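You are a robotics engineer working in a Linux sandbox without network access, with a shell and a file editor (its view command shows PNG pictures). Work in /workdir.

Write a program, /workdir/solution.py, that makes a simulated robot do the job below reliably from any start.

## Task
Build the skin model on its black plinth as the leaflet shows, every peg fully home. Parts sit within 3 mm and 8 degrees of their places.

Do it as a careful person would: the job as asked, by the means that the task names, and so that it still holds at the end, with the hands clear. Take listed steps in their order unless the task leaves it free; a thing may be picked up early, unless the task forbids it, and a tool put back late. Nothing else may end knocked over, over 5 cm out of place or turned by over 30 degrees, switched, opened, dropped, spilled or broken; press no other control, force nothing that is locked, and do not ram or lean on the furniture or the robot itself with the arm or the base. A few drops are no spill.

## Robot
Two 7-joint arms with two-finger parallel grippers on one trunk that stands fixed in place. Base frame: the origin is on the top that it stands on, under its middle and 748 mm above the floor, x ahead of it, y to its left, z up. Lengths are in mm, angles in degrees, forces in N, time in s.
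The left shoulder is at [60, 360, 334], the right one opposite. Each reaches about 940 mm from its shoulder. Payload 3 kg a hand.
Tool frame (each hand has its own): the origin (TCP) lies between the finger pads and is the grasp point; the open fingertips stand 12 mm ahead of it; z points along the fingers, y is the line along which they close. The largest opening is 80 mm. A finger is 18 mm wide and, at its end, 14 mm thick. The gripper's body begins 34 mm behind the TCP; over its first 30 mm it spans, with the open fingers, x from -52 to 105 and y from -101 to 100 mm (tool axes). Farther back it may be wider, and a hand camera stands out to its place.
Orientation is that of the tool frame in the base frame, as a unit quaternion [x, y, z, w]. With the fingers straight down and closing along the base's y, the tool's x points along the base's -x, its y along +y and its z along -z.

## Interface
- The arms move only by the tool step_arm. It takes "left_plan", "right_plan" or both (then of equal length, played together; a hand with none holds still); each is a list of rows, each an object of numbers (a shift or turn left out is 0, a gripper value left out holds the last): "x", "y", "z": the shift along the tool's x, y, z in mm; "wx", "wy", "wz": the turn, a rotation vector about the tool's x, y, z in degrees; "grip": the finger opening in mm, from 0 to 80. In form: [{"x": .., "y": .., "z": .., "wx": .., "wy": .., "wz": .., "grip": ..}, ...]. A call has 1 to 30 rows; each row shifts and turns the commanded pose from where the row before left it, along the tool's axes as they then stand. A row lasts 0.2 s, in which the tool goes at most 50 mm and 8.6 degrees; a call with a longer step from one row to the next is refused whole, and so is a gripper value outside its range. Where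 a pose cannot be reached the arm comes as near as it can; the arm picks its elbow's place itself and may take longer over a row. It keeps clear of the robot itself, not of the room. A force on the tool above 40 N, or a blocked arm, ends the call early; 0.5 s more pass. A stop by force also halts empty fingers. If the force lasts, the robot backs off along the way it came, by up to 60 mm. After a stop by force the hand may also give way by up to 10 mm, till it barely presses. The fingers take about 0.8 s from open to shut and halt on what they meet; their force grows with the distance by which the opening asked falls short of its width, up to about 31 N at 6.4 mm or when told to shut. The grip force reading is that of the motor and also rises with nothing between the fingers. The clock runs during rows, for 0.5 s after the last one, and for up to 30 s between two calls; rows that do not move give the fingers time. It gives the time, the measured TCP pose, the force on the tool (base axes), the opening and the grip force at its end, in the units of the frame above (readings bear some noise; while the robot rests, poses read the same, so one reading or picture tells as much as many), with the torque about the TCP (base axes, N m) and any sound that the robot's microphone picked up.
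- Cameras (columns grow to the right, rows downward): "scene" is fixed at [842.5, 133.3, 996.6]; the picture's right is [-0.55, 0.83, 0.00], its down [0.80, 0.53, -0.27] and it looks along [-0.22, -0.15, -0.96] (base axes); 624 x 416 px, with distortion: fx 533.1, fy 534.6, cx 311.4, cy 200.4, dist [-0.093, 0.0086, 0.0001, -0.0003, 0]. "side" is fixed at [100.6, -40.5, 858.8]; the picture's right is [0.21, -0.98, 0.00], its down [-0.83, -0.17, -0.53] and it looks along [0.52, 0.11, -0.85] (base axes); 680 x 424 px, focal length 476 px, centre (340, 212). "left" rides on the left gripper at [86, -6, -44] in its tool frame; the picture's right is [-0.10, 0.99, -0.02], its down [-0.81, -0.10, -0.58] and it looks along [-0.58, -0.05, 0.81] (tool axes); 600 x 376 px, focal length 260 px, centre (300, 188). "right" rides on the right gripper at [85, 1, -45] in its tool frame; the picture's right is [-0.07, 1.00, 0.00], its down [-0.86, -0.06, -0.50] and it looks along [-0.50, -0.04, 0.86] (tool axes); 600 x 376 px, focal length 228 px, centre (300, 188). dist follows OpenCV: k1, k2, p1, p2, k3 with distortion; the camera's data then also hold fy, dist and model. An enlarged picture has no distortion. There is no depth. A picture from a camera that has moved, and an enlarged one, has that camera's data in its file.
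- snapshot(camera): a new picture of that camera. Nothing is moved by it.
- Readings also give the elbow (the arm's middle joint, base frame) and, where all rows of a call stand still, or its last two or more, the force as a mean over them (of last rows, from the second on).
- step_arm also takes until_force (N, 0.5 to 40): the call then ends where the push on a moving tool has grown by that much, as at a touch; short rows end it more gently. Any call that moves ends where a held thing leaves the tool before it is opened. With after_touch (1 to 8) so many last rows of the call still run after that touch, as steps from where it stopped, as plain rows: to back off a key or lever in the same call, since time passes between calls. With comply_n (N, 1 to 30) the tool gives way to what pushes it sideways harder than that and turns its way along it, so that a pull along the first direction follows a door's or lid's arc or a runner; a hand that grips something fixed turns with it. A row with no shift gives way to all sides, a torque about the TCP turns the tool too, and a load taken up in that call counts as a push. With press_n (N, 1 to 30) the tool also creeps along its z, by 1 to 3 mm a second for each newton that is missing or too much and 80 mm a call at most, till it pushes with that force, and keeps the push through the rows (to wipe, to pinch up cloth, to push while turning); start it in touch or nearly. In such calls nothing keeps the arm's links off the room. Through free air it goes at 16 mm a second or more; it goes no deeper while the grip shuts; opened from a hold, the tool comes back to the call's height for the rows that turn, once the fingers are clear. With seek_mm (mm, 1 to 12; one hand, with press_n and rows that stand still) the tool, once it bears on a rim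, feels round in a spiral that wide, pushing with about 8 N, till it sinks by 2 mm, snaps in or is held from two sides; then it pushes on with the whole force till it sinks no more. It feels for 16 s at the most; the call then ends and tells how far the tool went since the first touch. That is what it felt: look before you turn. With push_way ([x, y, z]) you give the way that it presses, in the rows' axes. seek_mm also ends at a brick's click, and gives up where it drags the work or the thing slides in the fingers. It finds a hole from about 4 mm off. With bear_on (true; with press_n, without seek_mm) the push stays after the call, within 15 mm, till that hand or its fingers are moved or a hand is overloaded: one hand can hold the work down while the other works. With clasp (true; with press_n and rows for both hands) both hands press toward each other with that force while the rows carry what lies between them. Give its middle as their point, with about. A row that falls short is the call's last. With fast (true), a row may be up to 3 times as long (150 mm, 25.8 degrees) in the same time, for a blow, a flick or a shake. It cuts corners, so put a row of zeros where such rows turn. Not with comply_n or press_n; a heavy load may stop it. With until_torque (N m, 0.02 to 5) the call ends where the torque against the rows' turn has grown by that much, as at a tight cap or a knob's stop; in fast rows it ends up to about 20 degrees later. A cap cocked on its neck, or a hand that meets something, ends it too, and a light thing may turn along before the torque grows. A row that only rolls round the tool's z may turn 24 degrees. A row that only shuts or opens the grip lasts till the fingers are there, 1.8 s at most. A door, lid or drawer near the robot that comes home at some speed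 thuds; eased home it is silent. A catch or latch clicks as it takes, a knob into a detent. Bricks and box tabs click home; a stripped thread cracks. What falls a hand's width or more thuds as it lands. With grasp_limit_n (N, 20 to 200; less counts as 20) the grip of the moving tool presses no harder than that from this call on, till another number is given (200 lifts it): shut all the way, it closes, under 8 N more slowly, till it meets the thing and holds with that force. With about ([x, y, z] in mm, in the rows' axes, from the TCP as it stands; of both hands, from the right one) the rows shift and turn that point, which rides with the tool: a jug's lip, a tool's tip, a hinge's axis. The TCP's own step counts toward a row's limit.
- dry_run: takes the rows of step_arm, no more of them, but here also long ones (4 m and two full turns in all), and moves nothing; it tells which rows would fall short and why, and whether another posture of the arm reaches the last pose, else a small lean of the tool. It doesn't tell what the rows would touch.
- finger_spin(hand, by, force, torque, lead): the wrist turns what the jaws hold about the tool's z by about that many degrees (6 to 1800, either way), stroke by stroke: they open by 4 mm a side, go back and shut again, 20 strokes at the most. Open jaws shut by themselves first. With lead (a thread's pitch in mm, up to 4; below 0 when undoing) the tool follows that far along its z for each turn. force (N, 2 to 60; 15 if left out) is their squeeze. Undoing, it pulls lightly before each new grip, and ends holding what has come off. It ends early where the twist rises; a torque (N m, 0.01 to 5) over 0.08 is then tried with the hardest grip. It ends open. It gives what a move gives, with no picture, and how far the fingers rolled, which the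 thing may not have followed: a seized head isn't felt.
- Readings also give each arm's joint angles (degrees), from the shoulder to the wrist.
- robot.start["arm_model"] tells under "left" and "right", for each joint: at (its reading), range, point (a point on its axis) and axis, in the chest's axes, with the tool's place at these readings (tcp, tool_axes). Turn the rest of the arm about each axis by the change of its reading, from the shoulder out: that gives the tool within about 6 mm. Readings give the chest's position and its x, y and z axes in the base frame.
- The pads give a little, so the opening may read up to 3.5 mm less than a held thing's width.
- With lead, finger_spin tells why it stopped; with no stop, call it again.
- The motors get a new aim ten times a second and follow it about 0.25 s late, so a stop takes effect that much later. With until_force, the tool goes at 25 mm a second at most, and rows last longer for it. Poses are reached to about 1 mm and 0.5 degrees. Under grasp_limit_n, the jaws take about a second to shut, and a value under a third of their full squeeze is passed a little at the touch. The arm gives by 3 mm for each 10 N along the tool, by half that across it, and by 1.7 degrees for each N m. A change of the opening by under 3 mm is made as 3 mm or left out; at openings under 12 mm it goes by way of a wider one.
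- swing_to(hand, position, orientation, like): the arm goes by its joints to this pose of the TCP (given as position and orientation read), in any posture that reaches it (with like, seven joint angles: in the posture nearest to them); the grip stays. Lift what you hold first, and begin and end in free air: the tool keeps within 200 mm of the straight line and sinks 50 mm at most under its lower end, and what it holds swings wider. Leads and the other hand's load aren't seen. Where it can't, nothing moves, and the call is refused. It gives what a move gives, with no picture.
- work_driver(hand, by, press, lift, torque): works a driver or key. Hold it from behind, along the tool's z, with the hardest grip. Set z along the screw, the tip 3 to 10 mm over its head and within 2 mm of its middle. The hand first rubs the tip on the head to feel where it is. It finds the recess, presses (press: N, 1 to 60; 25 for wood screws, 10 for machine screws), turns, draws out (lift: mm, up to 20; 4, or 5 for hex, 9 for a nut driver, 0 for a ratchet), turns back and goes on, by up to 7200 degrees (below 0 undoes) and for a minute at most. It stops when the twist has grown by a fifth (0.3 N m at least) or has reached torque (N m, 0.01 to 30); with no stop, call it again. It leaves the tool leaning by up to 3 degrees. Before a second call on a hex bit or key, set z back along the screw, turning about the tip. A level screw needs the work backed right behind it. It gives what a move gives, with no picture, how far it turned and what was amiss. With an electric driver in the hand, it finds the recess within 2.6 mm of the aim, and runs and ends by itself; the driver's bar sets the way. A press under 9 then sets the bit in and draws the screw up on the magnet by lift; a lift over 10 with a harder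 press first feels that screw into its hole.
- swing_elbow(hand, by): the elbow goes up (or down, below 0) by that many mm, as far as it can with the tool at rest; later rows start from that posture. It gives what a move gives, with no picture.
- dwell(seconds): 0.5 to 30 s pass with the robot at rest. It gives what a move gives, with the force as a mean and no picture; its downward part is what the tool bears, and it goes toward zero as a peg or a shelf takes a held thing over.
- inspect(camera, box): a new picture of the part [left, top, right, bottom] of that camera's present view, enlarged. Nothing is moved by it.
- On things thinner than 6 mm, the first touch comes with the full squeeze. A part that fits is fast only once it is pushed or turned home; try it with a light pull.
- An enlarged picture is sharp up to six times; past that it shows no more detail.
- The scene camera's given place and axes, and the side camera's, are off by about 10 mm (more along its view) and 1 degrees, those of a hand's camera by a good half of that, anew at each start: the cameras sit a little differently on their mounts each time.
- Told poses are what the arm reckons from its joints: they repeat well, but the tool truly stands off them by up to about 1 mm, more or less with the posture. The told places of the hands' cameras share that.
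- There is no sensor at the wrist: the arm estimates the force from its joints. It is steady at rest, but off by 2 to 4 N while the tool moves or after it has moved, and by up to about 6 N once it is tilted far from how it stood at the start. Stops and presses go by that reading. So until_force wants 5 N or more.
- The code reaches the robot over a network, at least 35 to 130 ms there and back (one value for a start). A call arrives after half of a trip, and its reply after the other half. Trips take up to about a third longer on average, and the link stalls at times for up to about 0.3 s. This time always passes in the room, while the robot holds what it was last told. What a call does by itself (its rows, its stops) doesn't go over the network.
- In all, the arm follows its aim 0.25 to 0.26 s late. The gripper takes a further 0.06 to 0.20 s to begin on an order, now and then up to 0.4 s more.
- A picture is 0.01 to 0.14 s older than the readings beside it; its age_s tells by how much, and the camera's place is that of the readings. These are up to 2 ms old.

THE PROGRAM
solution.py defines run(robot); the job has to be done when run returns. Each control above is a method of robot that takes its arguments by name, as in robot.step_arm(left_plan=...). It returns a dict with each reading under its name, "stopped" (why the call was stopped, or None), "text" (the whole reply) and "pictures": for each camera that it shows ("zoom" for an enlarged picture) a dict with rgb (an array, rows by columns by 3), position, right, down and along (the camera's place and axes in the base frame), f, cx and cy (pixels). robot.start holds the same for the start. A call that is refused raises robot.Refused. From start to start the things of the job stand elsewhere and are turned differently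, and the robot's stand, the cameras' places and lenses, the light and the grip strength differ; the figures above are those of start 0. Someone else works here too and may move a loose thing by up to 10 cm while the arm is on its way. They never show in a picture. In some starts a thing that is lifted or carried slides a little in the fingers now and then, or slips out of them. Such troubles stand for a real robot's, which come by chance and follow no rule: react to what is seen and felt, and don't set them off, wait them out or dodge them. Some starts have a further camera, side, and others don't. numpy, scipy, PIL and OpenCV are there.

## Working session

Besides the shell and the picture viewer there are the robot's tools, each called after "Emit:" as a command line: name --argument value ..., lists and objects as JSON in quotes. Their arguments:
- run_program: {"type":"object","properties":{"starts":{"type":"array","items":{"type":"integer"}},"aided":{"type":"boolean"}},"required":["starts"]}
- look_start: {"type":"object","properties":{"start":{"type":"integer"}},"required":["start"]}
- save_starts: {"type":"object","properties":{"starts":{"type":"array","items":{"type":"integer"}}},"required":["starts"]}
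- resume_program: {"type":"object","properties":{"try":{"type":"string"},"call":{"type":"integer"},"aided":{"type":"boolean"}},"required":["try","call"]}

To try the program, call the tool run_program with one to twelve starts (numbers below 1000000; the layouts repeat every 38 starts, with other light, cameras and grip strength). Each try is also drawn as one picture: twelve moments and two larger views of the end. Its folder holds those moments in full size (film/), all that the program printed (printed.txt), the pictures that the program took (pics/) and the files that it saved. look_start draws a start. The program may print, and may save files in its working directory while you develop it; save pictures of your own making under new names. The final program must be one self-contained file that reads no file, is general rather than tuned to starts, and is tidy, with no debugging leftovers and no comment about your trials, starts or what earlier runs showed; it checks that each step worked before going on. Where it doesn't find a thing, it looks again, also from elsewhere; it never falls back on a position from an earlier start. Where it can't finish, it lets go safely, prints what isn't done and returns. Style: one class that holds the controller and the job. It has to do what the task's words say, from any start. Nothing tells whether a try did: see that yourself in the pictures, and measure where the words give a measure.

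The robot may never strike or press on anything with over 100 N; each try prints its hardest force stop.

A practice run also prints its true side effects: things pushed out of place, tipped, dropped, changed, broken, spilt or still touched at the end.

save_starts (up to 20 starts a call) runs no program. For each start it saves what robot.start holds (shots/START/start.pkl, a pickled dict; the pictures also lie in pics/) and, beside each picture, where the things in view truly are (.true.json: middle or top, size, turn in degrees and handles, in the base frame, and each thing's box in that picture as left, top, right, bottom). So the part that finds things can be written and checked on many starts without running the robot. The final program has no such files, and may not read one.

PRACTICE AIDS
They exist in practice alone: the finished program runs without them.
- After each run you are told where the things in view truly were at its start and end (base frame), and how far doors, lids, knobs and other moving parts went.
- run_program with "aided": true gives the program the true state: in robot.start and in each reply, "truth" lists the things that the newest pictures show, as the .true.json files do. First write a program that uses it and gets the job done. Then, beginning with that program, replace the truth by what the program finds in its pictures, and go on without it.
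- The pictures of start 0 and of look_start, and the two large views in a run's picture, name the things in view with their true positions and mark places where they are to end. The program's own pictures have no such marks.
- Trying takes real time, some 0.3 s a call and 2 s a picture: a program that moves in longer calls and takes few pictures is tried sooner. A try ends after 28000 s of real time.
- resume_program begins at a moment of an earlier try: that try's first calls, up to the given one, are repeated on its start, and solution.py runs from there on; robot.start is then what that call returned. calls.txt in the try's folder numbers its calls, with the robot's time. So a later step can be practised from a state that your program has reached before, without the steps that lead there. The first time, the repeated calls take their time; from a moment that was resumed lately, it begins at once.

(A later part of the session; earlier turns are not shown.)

```bash
cd /workdir && ls && wc -l src/*.py && cat src/10_geometry.py src/20_arm.py src/30_pictures.py
```

```text
__pycache__
a.py
ba.py
build.sh
core.py
d.sh
debug.py
dev.py
ed.py
mont.py
offline.py
par.sh
pics
rect.py
runs
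shots
show.py
solution.py
src
start0
t.py
t2.py
t3.py
tr.py
v
w
  228 src/10_geometry.py
   85 src/20_arm.py
  217 src/30_pictures.py
   45 src/35_parts.py
   80 src/40_class.py
  314 src/50_seeing.py
  114 src/60_moving.py
  235 src/70_planning.py
  251 src/80_job.py
 1569 total
"""Builds the skin model on its plinth, in the order that the leaflet gives.

The hand cameras are calibrated on the board.  Every part is found by its colour and outline and
located by fitting its shape to the edges in several pictures.  One hand sets each part while the
other watches.  Lengths are in mm, angles in degrees, poses are 4 x 4 matrices in the base frame.
"""
import contextlib
import itertools
from types import SimpleNamespace as Record

import cv2
import numpy as np
from numpy.linalg import inv as inverse
from scipy import ndimage
from scipy.spatial import ConvexHull
from scipy.spatial.transform import Rotation


# ---------------------------------------------------------------- poses

def frame(position=(0, 0, 0), rotation=np.eye(3)):
    pose = np.eye(4)
    pose[:3, :3], pose[:3, 3] = rotation, position
    return pose


def turn(axis, degrees):
    axis = np.eye(3)['xyz'.index(axis)] if isinstance(axis, str) else axis
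    return frame(rotation=cv2.Rodrigues(axis * np.radians(degrees))[0])


def apply(pose, points):
    return np.asarray(points, float) @ pose[:3, :3].T + pose[:3, 3]


def raised(pose, height):
    return frame((0, 0, height)) @ pose


def unit(vectors):
    return vectors / np.maximum(np.linalg.norm(vectors, axis=-1, keepdims=True), 1e-9)


def rotation_between(a, b):
    """The rotation vector (base axes, radians) that turns pose a into pose b."""
    return Rotation.from_matrix(b[..., :3, :3] @ np.swapaxes(a[..., :3, :3], -1, -2)).as_rotvec()


def separation(a, b):
    """Distance and angle between two poses."""
    return np.linalg.norm(a[:3, 3] - b[:3, 3]), np.degrees(np.linalg.norm(rotation_between(a, b)))


def nudged(pose, step, pivot):
    """The pose shifted by step[:3] and turned about the pivot by the rotation vector step[3:]."""
    rotation = cv2.Rodrigues(np.array(step[3:], float))[0]
    return frame(pivot + step[:3] - rotation @ pivot, rotation) @ pose


def squared(pose, middle, up=(0, 0, 1)):
    """The pose turned about the point `middle` of its own until one of its axes lies along `up`."""
    local = up @ pose[:3, :3]
    axis = np.eye(3)[abs(local).argmax()] * np.sign(local)
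    return pose @ frame(middle, Rotation.align_vectors([local], [axis])[0].as_matrix()) @ frame(-middle)


def fingers_down(yaw, pitch=0):
    return turn('z', yaw) @ turn('y', 180 + pitch)


def between(a, b, pace, long_way=False):
    """Poses after a, up to b, at most `pace` mm and 7 degrees apart.  They turn about the vertical
    either way round, and lean over by the shortest way."""
    x, y, z, w = Rotation.from_rotvec(rotation_between(a, b)).as_quat()
    yaw = np.degrees(2 * np.arctan2(z, w))
    yaw -= np.copysign(360, yaw) * long_way
    shift, lean = b[:3, 3] - a[:3, 3], rotation_between(a, turn('z', -yaw) @ b)
    count = int(max(np.linalg.norm(shift) / pace, np.hypot(yaw, np.degrees(np.linalg.norm(lean))) / 7)) + 1
    return [frame(a[:3, 3] + shift * t, (turn('z', yaw * t) @ turn(lean, np.degrees(t)) @ a)[:3, :3])
            for t in np.arange(1, count + 1) / count]


# ---------------------------------------------------------------- shapes

def box(x, y, z):
    return np.array(list(itertools.product(x, y, z)), float)


def slab(length, width, height, x=0, y=0):
    return box((x - length / 2, x + length / 2), (y - width / 2, y + width / 2), (0, height))


def circle(x, y, z, radius, count=20):
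    angle = np.arange(count) * 2 * np.pi / count
    return np.c_[x + radius * np.cos(angle), y + radius * np.sin(angle), np.full(count, z)]


def lathe(*profile, x=0, y=0):
    """A convex solid of revolution, from (height, radius) pairs."""
    return np.vstack([circle(x, y, z, radius) for z, radius in profile])


def stud(x, y, z):
    return lathe((z - 1, 3.9), (z + 6.3, 3.9), (z + 8, 2.7), x=x, y=y)


def peg(x=0):
    return lathe((0, 2.7), (1.6, 3.85), (13, 3.85), x=x)


def vessel_loop():
    rings = [apply(frame((0, 0, 57.2)) @ turn('y', -a), circle(10, 0, 0, 3.5)) for a in range(0, 181, 30)]
    return ([peg(-10), peg(10), box((-15.8, 15.8), (-5.8, 5.8), (12.2, 17.8))]
            + [lathe((17, 3.5), (57.2, 3.5), x=x) for x in (-10, 10)]
            + [np.vstack(pair) for pair in zip(rings, rings[1:])])


def depth_outside(shape, points):
    """How far the points (in the shape's own frame) lie outside it, at the least."""
    heights = points @ shape.planes[:, :3].T + shape.planes[:, 3]
    return np.maximum.reduceat(heights, shape.starts, axis=-1).min(-1)


def solid(pieces, spacing, holes=()):
    """A shape made of convex pieces.  Each row of `edges` is a point on an edge, the edge's
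    direction and the normals of the two faces that meet there; hole mouths count as edges."""
    planes, edges = [], []
    for corners in pieces:
        hull = ConvexHull(corners)
        planes.append(np.unique(hull.equations.round(5), axis=0))
        for i, neighbours in enumerate(hull.neighbors):
            for k, j in enumerate(neighbours):
                left, right = hull.equations[i, :3], hull.equations[j, :3]
                if j > i and left @ right < 0.9999:
                    a, b = corners[np.delete(hull.simplices[i], k)]
                    count = max(1, round(np.linalg.norm(b - a) / spacing))
                    points = a + np.outer((np.arange(count) + 0.5) / count, b - a)
                    edges.append(np.c_[points, np.tile(np.r_[unit(b - a), left, right], (count, 1))])
    for hole in holes:
        rim, up = circle(*hole), np.array([0, 0, 1 if hole[2] else -1])
        edges.append(np.c_[rim, unit(np.cross(up, rim - hole[:3])), np.tile(up, (len(rim), 2))])
    edges, corners = np.vstack(edges).reshape(-1, 4, 3), np.vstack(pieces)
    low, high = corners.min(0), corners.max(0)
    shape = Record(edges=edges, planes=np.vstack(planes), low=low, high=high, size=high - low,
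                   starts=np.cumsum([0] + [len(p) for p in planes[:-1]]), middle=(low + high) / 2,
                   radius=np.linalg.norm(high - low) / 2, corners=corners[ConvexHull(corners).vertices])
    points, _, left, right = edges.transpose(1, 0, 2)
    seam = np.minimum(*(depth_outside(shape, points + side * (left - right)) for side in (0.3, -0.3))) < -0.1
    shape.edges, skin = edges[~seam], np.vstack([corners, points])
    shape.skin = skin[np.unique((skin / 3).round(), axis=0, return_index=True)[1]]
    cloud = np.random.default_rng(0).uniform(low - 7, high + 7, (12000, 3))
    depth = depth_outside(shape, cloud)
    shape.inner, shape.halo = cloud[abs(depth + 3.2) < 2][:90], cloud[abs(depth - 5.5) < 1.5][:90]
    return shape


def scaled(shape, scale):
    copy = Record(**{key: value * scale for key, value in vars(shape).items()})
    copy.starts, copy.planes = shape.starts, shape.planes * [1, 1, 1, scale]
    copy.edges = shape.edges * [[scale], [1], [1], [1]]
    return copy


def height_range(bodies):
    """The lowest and the highest point of a list of (shape, pose)."""
    heights = np.concatenate([apply(pose, shape.corners)[:, 2] for shape, pose in bodies])
    return heights.min(), heights.max()


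def clearance(these, those, enough=30):
    """The least distance between two lists of (shape, pose); it is not followed beyond `enough`."""
    least = enough
    for pair in itertools.product(these, those):
        (a, pose_a), (b, pose_b) = pair
        if np.linalg.norm(apply(pose_a, a.middle) - apply(pose_b, b.middle)) < a.radius + b.radius + least:
            for (shape, pose), (other, place) in pair, pair[::-1]:
                points = apply(inverse(pose) @ place, other.skin)
                points = points[(abs(points - shape.middle) < shape.high - shape.middle + max(least, 0)).all(1)]
                if len(points):
                    least = min(least, depth_outside(shape, points).min())
    return least


def screened(shape, pose, points, eye, margin):
    """Which of the points the shape, grown by the margin, hides from the eye."""
    hidden = np.zeros(len(points), bool)
    points, eye = apply(inverse(pose), points), apply(inverse(pose), eye)
    rays, lengths = unit(eye - points), np.linalg.norm(eye - points, axis=1) - 30
    sides = (np.array([shape.low - 2 - margin, shape.high + 2 + margin])[:, None] - points) / (rays + 1e-12)
    near = np.maximum(sides.min(0).max(1), 0) < np.minimum(sides.max(0).min(1), lengths)
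    if near.any():
        slopes = rays[near] @ shape.planes[:, :3].T + 1e-12
        hits = (margin - shape.planes[:, 3] - points[near] @ shape.planes[:, :3].T) / slopes
        enter = np.maximum.reduceat(np.where(slopes < 0, hits, 0), shape.starts, axis=1)
        leave = np.minimum.reduceat(np.where(slopes > 0, hits, np.inf), shape.starts, axis=1)
        hidden[near] = (enter < np.minimum(leave, lengths[near, None])).any(1)
    return hidden


# The kit at its nominal size.  x runs along the model, its front is at -y, z is up from each foot.
HOLDERS = [(180, 10, 14), (240, 10, 14), (300, 10, 14), (200, -70, 14), (280, -70, 14), (200, 90, 36)]
NERVE_OUTLINE = np.array([(17, 3), (23, 3), (29.5, 3), (32, 4.7), (35.5, 6.5), (39.5, 7.8), (43.5, 8.3), (48, 7.9),
                          (53, 6.3), (56.5, 4.3), (59, 1.5)])
SHAPES = {
    'board': solid([slab(660, 300, -8)], 12),
    'holders': solid([slab(44, 26, z, x, y) for x, y, z in HOLDERS] + [lathe((0, 5), (6, 5), (7, 4), x=280, y=90)], 5,
                     [(x, 10, 14, 4.3) for x in (180, 240, 300)] + [(200, 90, 36, 3.2)]
                     + [(x, -70, 14, 4.3) for x in (190, 210, 270, 290)]),
    'plinth': solid([slab(270, 90, 18), stud(-85, 12, 18), stud(60, 12, 18)], 6),
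    'fat': solid([slab(240, 58, 28), stud(-90, 15, 28), stud(50, 15, 28)], 4,
                 [(x, -14, 28, 4.2) for x in (-105, -85, -55, -35, 8, 55, 98)] + [(x, 12, 0, 4.2) for x in (-85, 60)]),
    'dermis': solid([slab(240, 28, 60), stud(-60, 0, 60), stud(95, 0, 60)], 4, [(x, 0, 0, 4.2) for x in (-90, 50)]),
    'epidermis': solid([slab(240, 28, 16), stud(-100, 0, 16), stud(-10, 0, 16)], 4,
                       [(x, 0, 0, 4.2) for x in (-60, 95)]),
    'horny': solid([slab(160, 28, 12), lathe((11, 9), (14.5, 9), (16.3, 5.5), (17, 1), x=55)], 4,
                   [(x, 0, 0, 4.2) for x in (-60, 30)]),
    'vein': solid(vessel_loop(), 2),
    'nerve': solid([peg(), lathe((12, 7), (15, 7)), lathe((14, 3), (31, 3)), lathe(*NERVE_OUTLINE[2:])], 2),
    'sweat': solid([peg(), lathe((12, 7), (15, 7)), lathe((14, 3), (83.8, 3)),
                    lathe((16, 5.5), (20, 8.3), (25, 10), (29, 10.2), (34, 9), (38, 7.3), (40, 5))], 2),
    'follicle': solid([peg(), lathe((12, 6), (17, 10), (24, 11.4), (35, 8.4)), lathe((34, 8.4), (48, 8.3)),
                       lathe((47, 6), (77, 6), (78, 5.2))], 2, [(0, 0, 78, 3.9)]),
    'oil': solid([lathe((0, 11.7), (1, 12.5), (13, 12.5), (14, 11.7))], 2, [(0, 0, 14, 6.4)]),
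    'hair': solid([lathe((0, 1.5), (1.5, 2.5), (80, 2.5), (95, 1.2))], 2),
}
SHAPES['artery'] = SHAPES['vein']
LEAFLET = solid([np.vstack([box((-195, 0), (-220, 220), (0,)), box((-195, -150), (-220, 220), (266,))])], 8)
TABLE = solid([slab(3000, 3000, -60)], 3000)


# ---------------------------------------------------------------- the robot's build

HANDS = ('left', 'right')
OTHER = {'left': 'right', 'right': 'left'}
SIDE = {'left': 1, 'right': -1}

# In the tool frame: body, box on its back, camera and its stalk, flange, last link and its button.
PALM = solid([np.vstack([box((-20, 20), (-103, 103), (-34,)), box((-24, 24), (-103, 103), (-110,)),
                         box((-32, 32), (-25, 25), (-94, -110))]),
              box((-53, -20), (-18, 18), (-43, -82)),
              np.array([(x, y, z) for x, z in ((68, -58), (97, -41), (116, -68), (88, -90)) for y in (-22, 22)]),
              np.vstack([box((25,), (-12, 12), (-84, -102)), box((85,), (-12, 12), (-62, -82))]),
              circle(0, 0, 0, 47, 10).repeat(2, 0) + [(0, 0, -108), (0, 0, -175)] * 10,
              box((-30, 30), (-100, 100), (-110, -155))], 15)
FINGER = solid([np.vstack([box((-9, 9), (0, 14.5), (-7, 9)), box((-6.5, 6.5), (0, 14.5), (12,))]),
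                np.vstack([box((-9, 9), (7, 15.5), (-4,)), box((-10.5, 10.5), (11, 26.5), (-21, -34))])], 6)
KNUCKLE = solid([np.vstack([circle(0, 0, z, radius, 8) for z, radius in ((-66, 30), (-28, 70), (28, 70), (66, 30))])], 25)


def gripper(tool, gap):
    """The gripper as (shape, pose) pairs."""
    return [(PALM, tool)] + [(FINGER, tool @ turn('z', a) @ frame((0, gap / 2, 0))) for a in (0, 180)]


def read_arm(model, chest):
    axes = unit(np.array(model['axis'], float) @ chest[:3, :3].T)
    cross = np.array([np.cross(np.eye(3), axis) for axis in axes])
    limits = np.array(model['range'], float)
    return Record(at=np.array(model['at'], float), axes=axes, points=apply(chest, model['point']), cross=cross,
                  low=limits[:, 0], high=limits[:, 1],
                  tool=chest @ frame(model['tcp'], Rotation.from_matrix(np.array(model['tool_axes']).T).as_matrix()))


def forward(arm, joints):
    """For rows of joint angles: the tool's poses, and each joint's axis and a point on it."""
    angles = np.radians(np.atleast_2d(joints) - arm.at)[:, :, None, None]
    links = np.tile(np.eye(4), (len(angles), 7, 1, 1))
    links[..., :3, :3] += np.sin(angles) * arm.cross + (1 - np.cos(angles)) * (arm.cross @ arm.cross)
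    links[..., :3, 3] = arm.points - np.einsum('njab,jb->nja', links[..., :3, :3], arm.points)
    for j in range(1, 7):
        links[:, j] = links[:, j - 1] @ links[:, j]
    return (links[:, 6] @ arm.tool, np.einsum('njab,jb->nja', links[..., :3, :3], arm.axes),
            np.einsum('njab,jb->nja', links[..., :3, :3], arm.points) + links[..., :3, 3])


def reach(arm, poses, joints, rounds=40, ease=0.25):
    """Joint angles for the poses, searched from the given ones, and how many degrees they keep
    from the limits (-1 where the pose isn't reached).  `ease` draws the elbow up."""
    poses, joints = np.array(poses), np.array(joints, float)
    for step in range(rounds + 1):
        tools, axes, points = forward(arm, joints)
        error = np.c_[(poses[:, :3, 3] - tools[:, :3, 3]) / 300, rotation_between(tools, poses)]
        if step == rounds:
            break
        columns = np.concatenate([np.cross(axes, tools[:, None, :3, 3] - points) / 300, axes], 2)
        wish = np.clip(joints, arm.low + 25, arm.high - 25) - joints * [1, 1, 1.5, 1, 1.1, 1, 1]
        wish = np.radians(wish) * ease * (step < rounds - 6)
        rest = error - np.einsum('nja,nj->na', columns, wish)
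        gram = np.swapaxes(columns, 1, 2) @ columns + 0.002 * np.eye(6)
        change = np.degrees(wish + (columns @ np.linalg.solve(gram, rest[..., None]))[..., 0])
        joints += change / np.maximum(1, np.abs(change).max(1, keepdims=True) / 20)
        joints = np.clip(joints, arm.low, arm.high)
    margin = np.minimum(joints - arm.low, arm.high - joints).min(1)
    margin = np.minimum(margin, joints[:, 3] - 32)      # the elbow is not to be stretched out
    return joints, np.where(np.abs(error).max(1) < 0.003, margin, -1)


def postures(arm, tools):
    """The easiest elbow-up joint angles for each tool pose, and their margins."""
    tools = np.array(tools)
    x, y, _ = (tools[:, :3, 3] - arm.points[0]).T
    bearings = np.degrees(np.arctan2(y, x)) * arm.axes[0, 2]
    seeds = [(bearing, 15, 0, 110, 0, 55, roll) for bearing in bearings for roll in (-150, -45, 60)]
    joints, margins = reach(arm, tools.repeat(3, axis=0), seeds, 30)
    best = margins.reshape(-1, 3).argmax(1) + 3 * np.arange(len(tools))
    return joints[best], margins[best]


def limb(arm, joints):
    """The arm from its elbow to its wrist, as a string of (shape, pose) beads."""
    elbow, wrist, _, last = forward(arm, joints)[2][0, 3:]
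    places = [*np.linspace(elbow, wrist, 7), last - 106 * forward(arm, joints)[0][0, :3, 2]]
    return [(KNUCKLE, frame(place)) for place in places]


# ---------------------------------------------------------------- pictures

# Hue, saturation and brightness, with the bare table as neutral and of brightness 1.
COLOURS = {
    'board': ((160, 225), (0.12, 0.48), (0.5, 9)),
    'plinth': ((-90, 400), (-1, 0.35), (-1, 0.56)),
    'fat': ((37, 60), (0.33, 2), (0.3, 9)),
    'dermis': ((-38, 13), (0.15, 0.45), (0.25, 9)),
    'epidermis': ((0, 29), (0.28, 0.66), (0.15, 9)),
    'horny': ((13, 54), (0.11, 0.4), (0.3, 9)),
    'artery': ((-14, 9), (0.44, 2), (0.15, 9)),
    'vein': ((208, 238), (0.48, 2), (0.2, 9)),
    'nerve': ((-90, 400), (-1, 0.15), (0.5, 9)),
    'sweat': ((125, 168), (0.32, 2), (0.2, 9)),
    'follicle': ((256, 302), (0.26, 2), (0.25, 9)),
    'oil': ((19, 38), (0.54, 2), (0.25, 9)),
    'hair': ((-90, 400), (-1, 0.45), (-1, 0.85)),
    'table': ((-90, 400), (-1, 0.12), (0.48, 9)),
}
PROFILE = 22        # the most steps that are taken to either side of an edge


def read_camera(picture):
    axes = Rotation.from_matrix(np.array([picture['right'], picture['down'], picture['along']]).T)
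    return Record(pose=frame(picture['position'], axes.as_matrix()), f=float(picture['f']),
                  centre=np.array([picture['cx'], picture['cy']]) - 0.5, size=np.array(picture['rgb'].shape[1::-1]))


def develop(view, white):
    """Prepares a picture: `tones` for finding edges, `hsv` for telling colours."""
    rgb = view.rgb.astype(np.float32)
    soft = cv2.GaussianBlur(rgb, (0, 0), 0.7)
    red, green, blue = soft.transpose(2, 0, 1)
    view.tones = np.dstack([rgb.mean(2) + 25, 1.5 * (red - green), 1.2 * (blue - green)])
    view.hsv = cv2.cvtColor(soft / white.astype(np.float32), cv2.COLOR_RGB2HSV)
    view.hsv[..., 0] = (view.hsv[..., 0] + 50) % 360 - 50
    view.masks = {}


def grain(view):
    """For each pixel, the direction across the edge there as a vector at twice its angle, up to 1 long."""
    if 'grain' not in view.masks:
        size = view.f / 250
        tones = cv2.GaussianBlur(view.tones, (0, 0), 0.7 * size)
        down, right = np.array(np.gradient(tones, axis=(0, 1))) / tones[..., :1] * np.float32(size)
        doubled = np.dstack([(right ** 2 - down ** 2).sum(2), 2 * (right * down).sum(2)])
        slope = np.linalg.norm(doubled, axis=2) ** 0.5
        crest = slope - cv2.morphologyEx(slope, cv2.MORPH_OPEN, np.ones((2 * int(1.5 * size) + 1,) * 2, np.uint8))
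        view.masks['grain'] = unit(doubled) * np.clip(3 * (crest - 0.7 * np.median(slope)) / (slope + 0.02), 0, 1)[..., None]
    return view.masks['grain']


def colour_mask(view, name):
    """How well each pixel has the thing's colour, from 0 to 255."""
    if name not in view.masks:
        mask = 255
        for channel, (low, high), soft in zip(view.hsv.transpose(2, 0, 1), COLOURS[name], (8, 0.08, 0.14)):
            mask = mask * np.clip(np.minimum(channel - low, high - channel) / soft + 0.5, 0, 1)
        brightness, width = view.hsv[..., 2], 2 * int(view.f / 32) + 1
        if name == 'hair':          # a thin streak that is darker than both its sides
            beside = cv2.morphologyEx(brightness, cv2.MORPH_CLOSE, np.ones((width, width), np.uint8))
            mask = mask * np.clip((0.85 - brightness / (beside + 1e-3)) / 0.15, 0, 1)
        if name == 'nerve':         # as pale as the table, but never far from an edge
            edges = np.linalg.norm(cv2.GaussianBlur(grain(view), (0, 0), width / 16), axis=2) > 0.3
            mask = mask * cv2.dilate(np.uint8(edges), np.ones((width, width), np.uint8))
        view.masks[name] = mask.astype(np.uint8)
    return view.masks[name]


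def project(view, points):
    """Pixels of the points, their depths, and which of them lie in the picture."""
    local = apply(inverse(view.pose), points)
    depth = np.maximum(local[..., 2], 1)
    pixels = view.f * local[..., :2] / depth[..., None] + view.centre
    return pixels, depth, (depth > 20) & (pixels > 3).all(-1) & (pixels < view.size - 4).all(-1)


def sample(image, pixels):
    flat = pixels.reshape(len(pixels), -1, 2).astype(np.float32)
    values = cv2.remap(image, flat, None, cv2.INTER_LINEAR, borderMode=cv2.BORDER_REPLICATE)
    return values.reshape(pixels.shape[:-1] + image.shape[2:]).astype(np.float32)


def in_sight(view, points, screens):
    seen = project(view, points)[2]
    for shape, pose in view.screens + screens:
        if seen.any():
            seen[seen] = ~screened(shape, pose, points[seen], view.pose[:3, 3], 2 if shape is PALM or shape is FINGER else -0.7)
    return seen


def visible_edges(view, shape, pose, screens):
    """Points on the shape's edges that show in the view, the edges' directions (with the shape on
    their one and same side) and which of them lie on its silhouette."""
    points, directions, left, right = shape.edges.transpose(1, 0, 2)
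    rays = unit(apply(inverse(pose), view.pose[:3, 3]) - points)
    facing = np.array([(left * rays).sum(1), (right * rays).sum(1)])
    bend = (left * right).sum(1)
    rim = facing[0] * facing[1] < 0
    across = np.cross(rays, directions)
    keep = (rim | (facing.min(0) > 0.08) & ((bend < 0.8) | (bend > 0.9999))) & (np.linalg.norm(across, axis=1) > 0.2)
    directions = directions * np.where((across * (left + right)).sum(1) < 0, -1, 1)[:, None]
    points, directions, rim = apply(pose, points[keep]), directions[keep] @ pose[:3, :3].T, rim[keep]
    seen = in_sight(view, points, screens)
    seen[seen] = ~screened(shape, pose, points[seen], view.pose[:3, 3], -0.06)
    return points[seen], directions[seen], rim[seen]


def match_edges(view, name, shape, pose, screens, span):
    """Seeks the picture's edges up to `span` mm beside the shape's.  Gives the edge points, the
    directions across them, the size of a pixel there, how far that way the likeliest edge lies and its
    strength, and as a `profile` in steps of `stride` how likely an edge is at each distance."""
    points, directions, rim = visible_edges(view, shape, pose, screens)
    if len(points) < 4:
        return None
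    across = unit(np.cross(view.pose[:3, 3] - points, directions))
    pixels = project(view, points)[0]
    along = unit(project(view, points + 0.1 * directions)[0] - pixels)
    shift = (project(view, points + 0.1 * across)[0] - pixels) * 10
    shift -= along * (shift * along).sum(1, keepdims=True)
    pixel = 1 / np.linalg.norm(shift, axis=1)
    count = int(np.clip(np.median(span / pixel) / 0.7, 4, PROFILE))
    stride, steps = np.maximum(span, 2.2 * pixel) / count, np.arange(-count - 3, count + 4)
    lines = pixels[:, None] + (stride[:, None] * steps)[..., None] * shift[:, None]
    tones = sample(view.tones, lines[:, :, None] + along[:, None, None] * [[-1.2], [0], [1.2]]).mean(2)
    slope = np.linalg.norm(tones[:, 3:-1] - tones[:, 1:-3], axis=2)
    before, peak, after = slope[:, :-2], slope[:, 1:-1], slope[:, 2:]
    strength = np.clip(np.log(50 * peak / tones[:, 3:-3, 0] + 1e-6) / 2.5, 0, 1.5) * (peak >= before) * (peak > after)
    colour = sample(colour_mask(view, name), lines) / 255 if name in COLOURS else np.zeros(lines.shape[:2])
    colour_ends = np.clip(colour[:, :-6] + colour[:, 1:-5] - colour[:, 5:-1] - colour[:, 6:], -0.3, 1.5)
    merit = strength * (0.6 + colour_ends * rim[:, None])
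    best = np.arange(len(points)), (merit * np.exp(-0.9 * (steps[3:-3] / count) ** 2)).argmax(1)
    fraction = np.clip(0.5 * (after - before)[best] / np.maximum((2 * peak - before - after)[best], 1e-6), -0.5, 0.5)
    return Record(points=points, across=across, pixel=pixel, offset=(best[1] - count + fraction) * stride,
                  strength=np.minimum(strength[best] * 2, 1), stride=stride,
                  profile=np.pad(np.sqrt(merit), ((0, 0), (PROFILE - count + 1,) * 2)))


def effect(match, axes):
    """How far each matched edge moves across itself for a shift along, or a turn about, the axes."""
    return np.c_[match.across @ axes[:3, :3], np.cross(match.points - axes[:3, 3], match.across) @ axes[:3, :3]]


def outline_match(views, profile, places, axis):
    """How well the views show a turned shape's outline, given as (height, radius) pairs, at each place."""
    total, count = np.zeros(len(places)), np.full(len(places), 1.5)
    height, radius = np.float32(profile[1:] + profile[:-1]).T / 2
    rise, swell = np.float32(profile[1:] - profile[:-1]).T
    for view in views:
        pixels, _, seen = project(view, places)
        seen[seen] = gripper_mask(view)[tuple(pixels[seen, ::-1].astype(int).T)]
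        for chunk in np.array_split(np.flatnonzero(seen), seen.sum() // 20000 + 1) if seen.any() else ():
            side = np.cross(axis, unit(places[chunk] - view.pose[:3, 3]))
            centre, up, out = (np.complex64(project(view, places[chunk] + way)[0] @ [[1], [1j]]) for way in (0, axis, unit(side)))
            flanks = []
            for way in (out - centre, centre - out):
                spots, run = centre + height * (up - centre) + radius * way, rise * (up - centre) + swell * way
                edges = sample(grain(view), np.dstack([spots.real, spots.imag])).view(np.complex64)[..., 0]
                flanks.append(-(edges * np.exp(-2j * np.angle(run))).real)
            weight = np.linalg.norm(side, axis=1)
            total[chunk] += weight * (np.minimum(*flanks) + sum(flanks)).mean(1) / 3
            count[chunk] += weight
    return total / count


def gripper_mask(view):
    """1 where the view is free of both grippers."""
    if 'free' not in view.masks:
        grid = np.stack(np.meshgrid(*(np.arange(2, n, 4) for n in view.size)), -1)
        rays = unit(np.dstack([(grid - view.centre) / view.f, np.ones(grid.shape[:2])])).reshape(-1, 3)
        hidden = sum(screened(shape, pose, apply(view.pose, 330 * rays), view.pose[:3, 3], 3) for shape, pose in view.screens)
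        view.masks['free'] = cv2.resize(np.uint8(hidden == 0).reshape(grid.shape[:2]), tuple(view.size))
    return view.masks['free']


# The space over the table in which things are sought, as a grid indexed by z, y, x.
CELL, GRID_ORIGIN, GRID_SIZE = 2.5, np.array([200, -680, -20]), (256, 544)


def grid_points(cells, height):
    return np.c_[np.asarray(cells)[:, ::-1] * CELL + GRID_ORIGIN[:2], np.full(len(cells), height)]


def agreement(views, name, heights):
    """For each cell at these heights, the share of the views that show the colour there."""
    votes = np.zeros((len(heights), GRID_SIZE[1], GRID_SIZE[0], 2), np.uint16)
    for view in views:
        layers = np.dstack([colour_mask(view, name) * gripper_mask(view), 255 * gripper_mask(view)])
        camera = np.array([[view.f, 0, view.centre[0]], [0, view.f, view.centre[1]], [0, 0, 1]]) @ inverse(view.pose)[:3]
        rows = np.arange(view.size[1])
        layers[view.pose[2, 2] + view.pose[2, 1] * (rows - view.centre[1]) / view.f > -0.3] = 0
        for level, height in zip(votes, heights):
            plane = camera @ [[CELL, 0, GRID_ORIGIN[0]], [0, CELL, GRID_ORIGIN[1]], [0, 0, height], [0, 0, 1]]
            level += cv2.warpPerspective(layers, plane, GRID_SIZE, flags=cv2.INTER_LINEAR | cv2.WARP_INVERSE_MAP)
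    return votes[..., 0] / np.maximum(votes[..., 1], np.float32(600))


def triangulated_features(views):
    """Places of the printed details that show in two views."""
    finder, places = cv2.SIFT_create(900, contrastThreshold=0.025), [np.zeros((0, 3))]
    features = []
    for view in views:
        spots, looks = finder.detectAndCompute(cv2.cvtColor(view.rgb, cv2.COLOR_RGB2GRAY), None)
        if len(spots) > 2:
            pixels = np.array([spot.pt for spot in spots])
            rays = np.c_[(pixels - view.centre) / view.f, np.ones(len(spots))] @ view.pose[:3, :3].T
            features.append((view.pose[:3, 3], unit(rays), looks))
    for (eye_a, rays_a, looks_a), (eye_b, rays_b, looks_b) in itertools.combinations(features, 2):
        pairs = [m for m, n in cv2.BFMatcher().knnMatch(looks_a, looks_b, k=2) if m.distance < 0.75 * n.distance]
        a, b = rays_a[[m.queryIdx for m in pairs]], rays_b[[m.trainIdx for m in pairs]]
        normal, base = np.cross(a, b), eye_b - eye_a
        good = (np.linalg.norm(normal, axis=1) > 0.15) & (np.abs(unit(normal) @ base) < 1.5)
        distance = (np.cross(base, b[good]) * normal[good]).sum(1) / (normal[good] ** 2).sum(1)
        places.append(eye_a + a[good] * distance[:, None])
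    return np.vstack(places)
```

```bash
cd /workdir && cat src/35_parts.py src/40_class.py
```

```text
# ---------------------------------------------------------------- what the leaflet shows

# Each part has a seat on its host, into which it sinks by `entry`.  `twins` are the turns that leave
# it the same, `flips` those that nearly do, `rests` the ways it can lie and `spares` the holders that
# take it.  A hold is the fingers' turn about the part, their place along and up it, and its width there.
UPRIGHT = np.eye(4)


def layer(title, host, seat, height, width, hold, by_stud=()):
    return Record(title=title, host=host, seat=seat, entry=8, height=height, round=False, twins=[UPRIGHT],
                  flips=[UPRIGHT] + [turn(axis, 180) for axis in 'xyz'], rests=[UPRIGHT, turn('x', 90)], spares=[],
                  holds=[(roll, x, hold, width) for x in (0, -18, 18, -36, 36, -50, 50) for roll in (0, 180)] + list(by_stud))


def vessel(title, x):
    return Record(title=title, host='fat', seat=(x, -14, 16), entry=12, height=71, round=False,
                  twins=[UPRIGHT, turn('z', 180)], flips=[UPRIGHT, turn('x', 180)], spares=HOLDERS[3:5],
                  rests=[UPRIGHT, turn('x', 93), turn('y', 93)], holds=[(0, 0, 64, 7), (90, 0, 54, 27)])


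def spindle(title, host, seat, entry, height, hold, width, spares, flips=()):
    return Record(title=title, host=host, seat=seat, entry=entry, height=height, round=True,
                  twins=[turn('z', angle) for angle in range(0, 360, 15)], flips=[UPRIGHT, *flips],
                  rests=[UPRIGHT, turn('x', 92)], spares=spares, holds=[(0, 0, hold, width)])


PARTS = {
    'fat': layer('fat layer', 'plinth', (0, 0, 18), 28, 58, 21),
    'vein': vessel('vein loop', -45),
    'artery': vessel('artery loop', -95),
    'nerve': spindle('nerve ending', 'fat', (98, -14, 16), 12, 59, 45, 16.5, HOLDERS[:3]),
    'sweat': spindle('sweat gland', 'fat', (55, -14, 16), 12, 84, 72, 6, HOLDERS[:3]),
    'follicle': spindle('hair follicle', 'fat', (8, -14, 16), 12, 78, 68, 12, HOLDERS[:3], [turn('x', 180)]),
    'oil': spindle('oil gland', 'follicle', (0, 0, 48), 30, 14, 15, 25, []),
    'hair': spindle('hair shaft', 'follicle', (0, 0, 47), 31, 95, 72, 5, HOLDERS[5:],
                    [frame((0, 0, z)) @ turn('x', angle) for z in range(-30, 31, 10) for angle in (0, 180)]),
    'dermis': layer('dermis block', 'fat', (0, 15, 28), 60, 28, 58),
    'epidermis': layer('epidermis layer', 'dermis', (0, 0, 60), 16, 28, 16,
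                       [(roll, -10, 29.5, 7.8) for roll in range(0, 360, 15)]),
    'horny': layer('horny layer', 'epidermis', (-40, 0, 16), 12, 28, 14.5),
}
LAYERS = ('fat', 'dermis', 'epidermis', 'horny')
SEARCH_ORDER = ('dermis', 'fat', 'epidermis', 'horny', 'vein', 'artery', 'sweat', 'follicle', 'oil', 'hair', 'nerve')


# ---------------------------------------------------------------- the job

SWING_HEIGHT = 250      # over the table, for the lowest point of a hand that swings
CARRY_ROOM = 24         # kept between a load and all else
HANDOVER_ROOM = 70      # from which a hand reaches for what the other holds
PITCHES = (0, 12, -12, 25, -25, 45, -45, -52, -60, 62, 70, -75, 78, 90, -90)
ROUNDS = 10             # of looking over the table and building on
PARKING = (400, 540, 330)
# The left camera's places when it surveys the table, with the hand's yaw and pitch; the right mirrors them.
SURVEY = [((430, 380, 320), 0, 18), ((570, 400, 300), 10, 40), ((520, 570, 330), -90, -5), ((710, 380, 320), -150, 8),
          ((720, 130, 320), -170, 10), ((540, 150, 340), -90, 25), ((360, 130, 350), 0, -20), ((520, 60, 320), 45, 5)]


class Setback(Exception):
    """A step did not go as planned."""


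class SkinModelBuilder:
    def __init__(self, robot):
        self.robot = robot
        self.state = dict(robot.start)
        self.rng = np.random.default_rng(0)
        chest = frame(self.state['chest position'], np.array(self.state['chest axes']).T)
        self.arms = {hand: read_arm(robot.start['arm_model'][hand], chest) for hand in HANDS}
        self.cameras = {hand: read_camera(robot.snapshot(camera=hand)['pictures'][hand]) for hand in HANDS}
        self.mounts = {hand: inverse(self.tool(hand)) @ self.cameras[hand].pose for hand in HANDS}
        self.mount_error = {hand: np.eye(4) for hand in HANDS}
        self.white = {hand: np.full(3, 140.0) for hand in HANDS}
        self.scale, self.shapes = 1.0, dict(SHAPES, leaflet=LEAFLET, table=TABLE)
        self.poses = {}
        self.table = self.bare = None       # which grid cells lie on the table, and which of them are free
        self.load = None                    # the part being held: its name, the hand and its pose in the tool

    def tool(self, hand):
        return frame(self.state[hand + '_position'], Rotation.from_quat(self.state[hand + '_orientation']).as_matrix())

    def gap(self, hand):
        return self.state[hand + '_finger_gap']

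    def joints(self, hand):
        return np.array(self.state[hand + '_joint angles'], float)

    def body(self, hand):
        return gripper(self.tool(hand), self.gap(hand)) + limb(self.arms[hand], self.joints(hand))

    def thing(self, name):
        return [(self.shapes[name], self.poses[name])]

    def things(self, *but):
        return [(self.shapes[name], pose) for name, pose in self.poses.items() if name not in but]

    def middle(self, name):
        return apply(self.poses[name], self.shapes[name].middle)

    def table_height(self):
        return self.poses['table'][2, 3]

    def seat(self, name):
        part = PARTS[name]
        return Record(host=part.host, pose=frame(np.multiply(part.seat, self.scale)), entry=part.entry * self.scale)

    def holder_seats(self, name):
        return [Record(host='holders', pose=frame(np.multiply((x, y, 2), self.scale)), entry=(z - 2) * self.scale)
                for x, y, z in PARTS[name].spares[::-1]]

    def is_seated(self, name, seat):
        offset = inverse(self.poses[seat.host] @ seat.pose) @ self.poses[name]
        corners = self.shapes[name].corners
        sole = apply(offset, corners[corners[:, 2] < 0.1])
        straight = PARTS[name].round or min(separation(twin, offset)[1] for twin in PARTS[name].twins) < 6
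        return straight and offset[2, 2] > 0.993 and np.hypot(*offset[:2, 3]) < 2.5 and sole[:, 2].max() < 1.8

    def is_built(self, name):
        """Whether a part is home in the model; true as well for all that is no part."""
        return name not in PARTS or name in self.poses and self.is_built(PARTS[name].host) and self.is_seated(name, self.seat(name))

    def unbuilt(self):
        return [name for name in PARTS if not self.is_built(name)]
```

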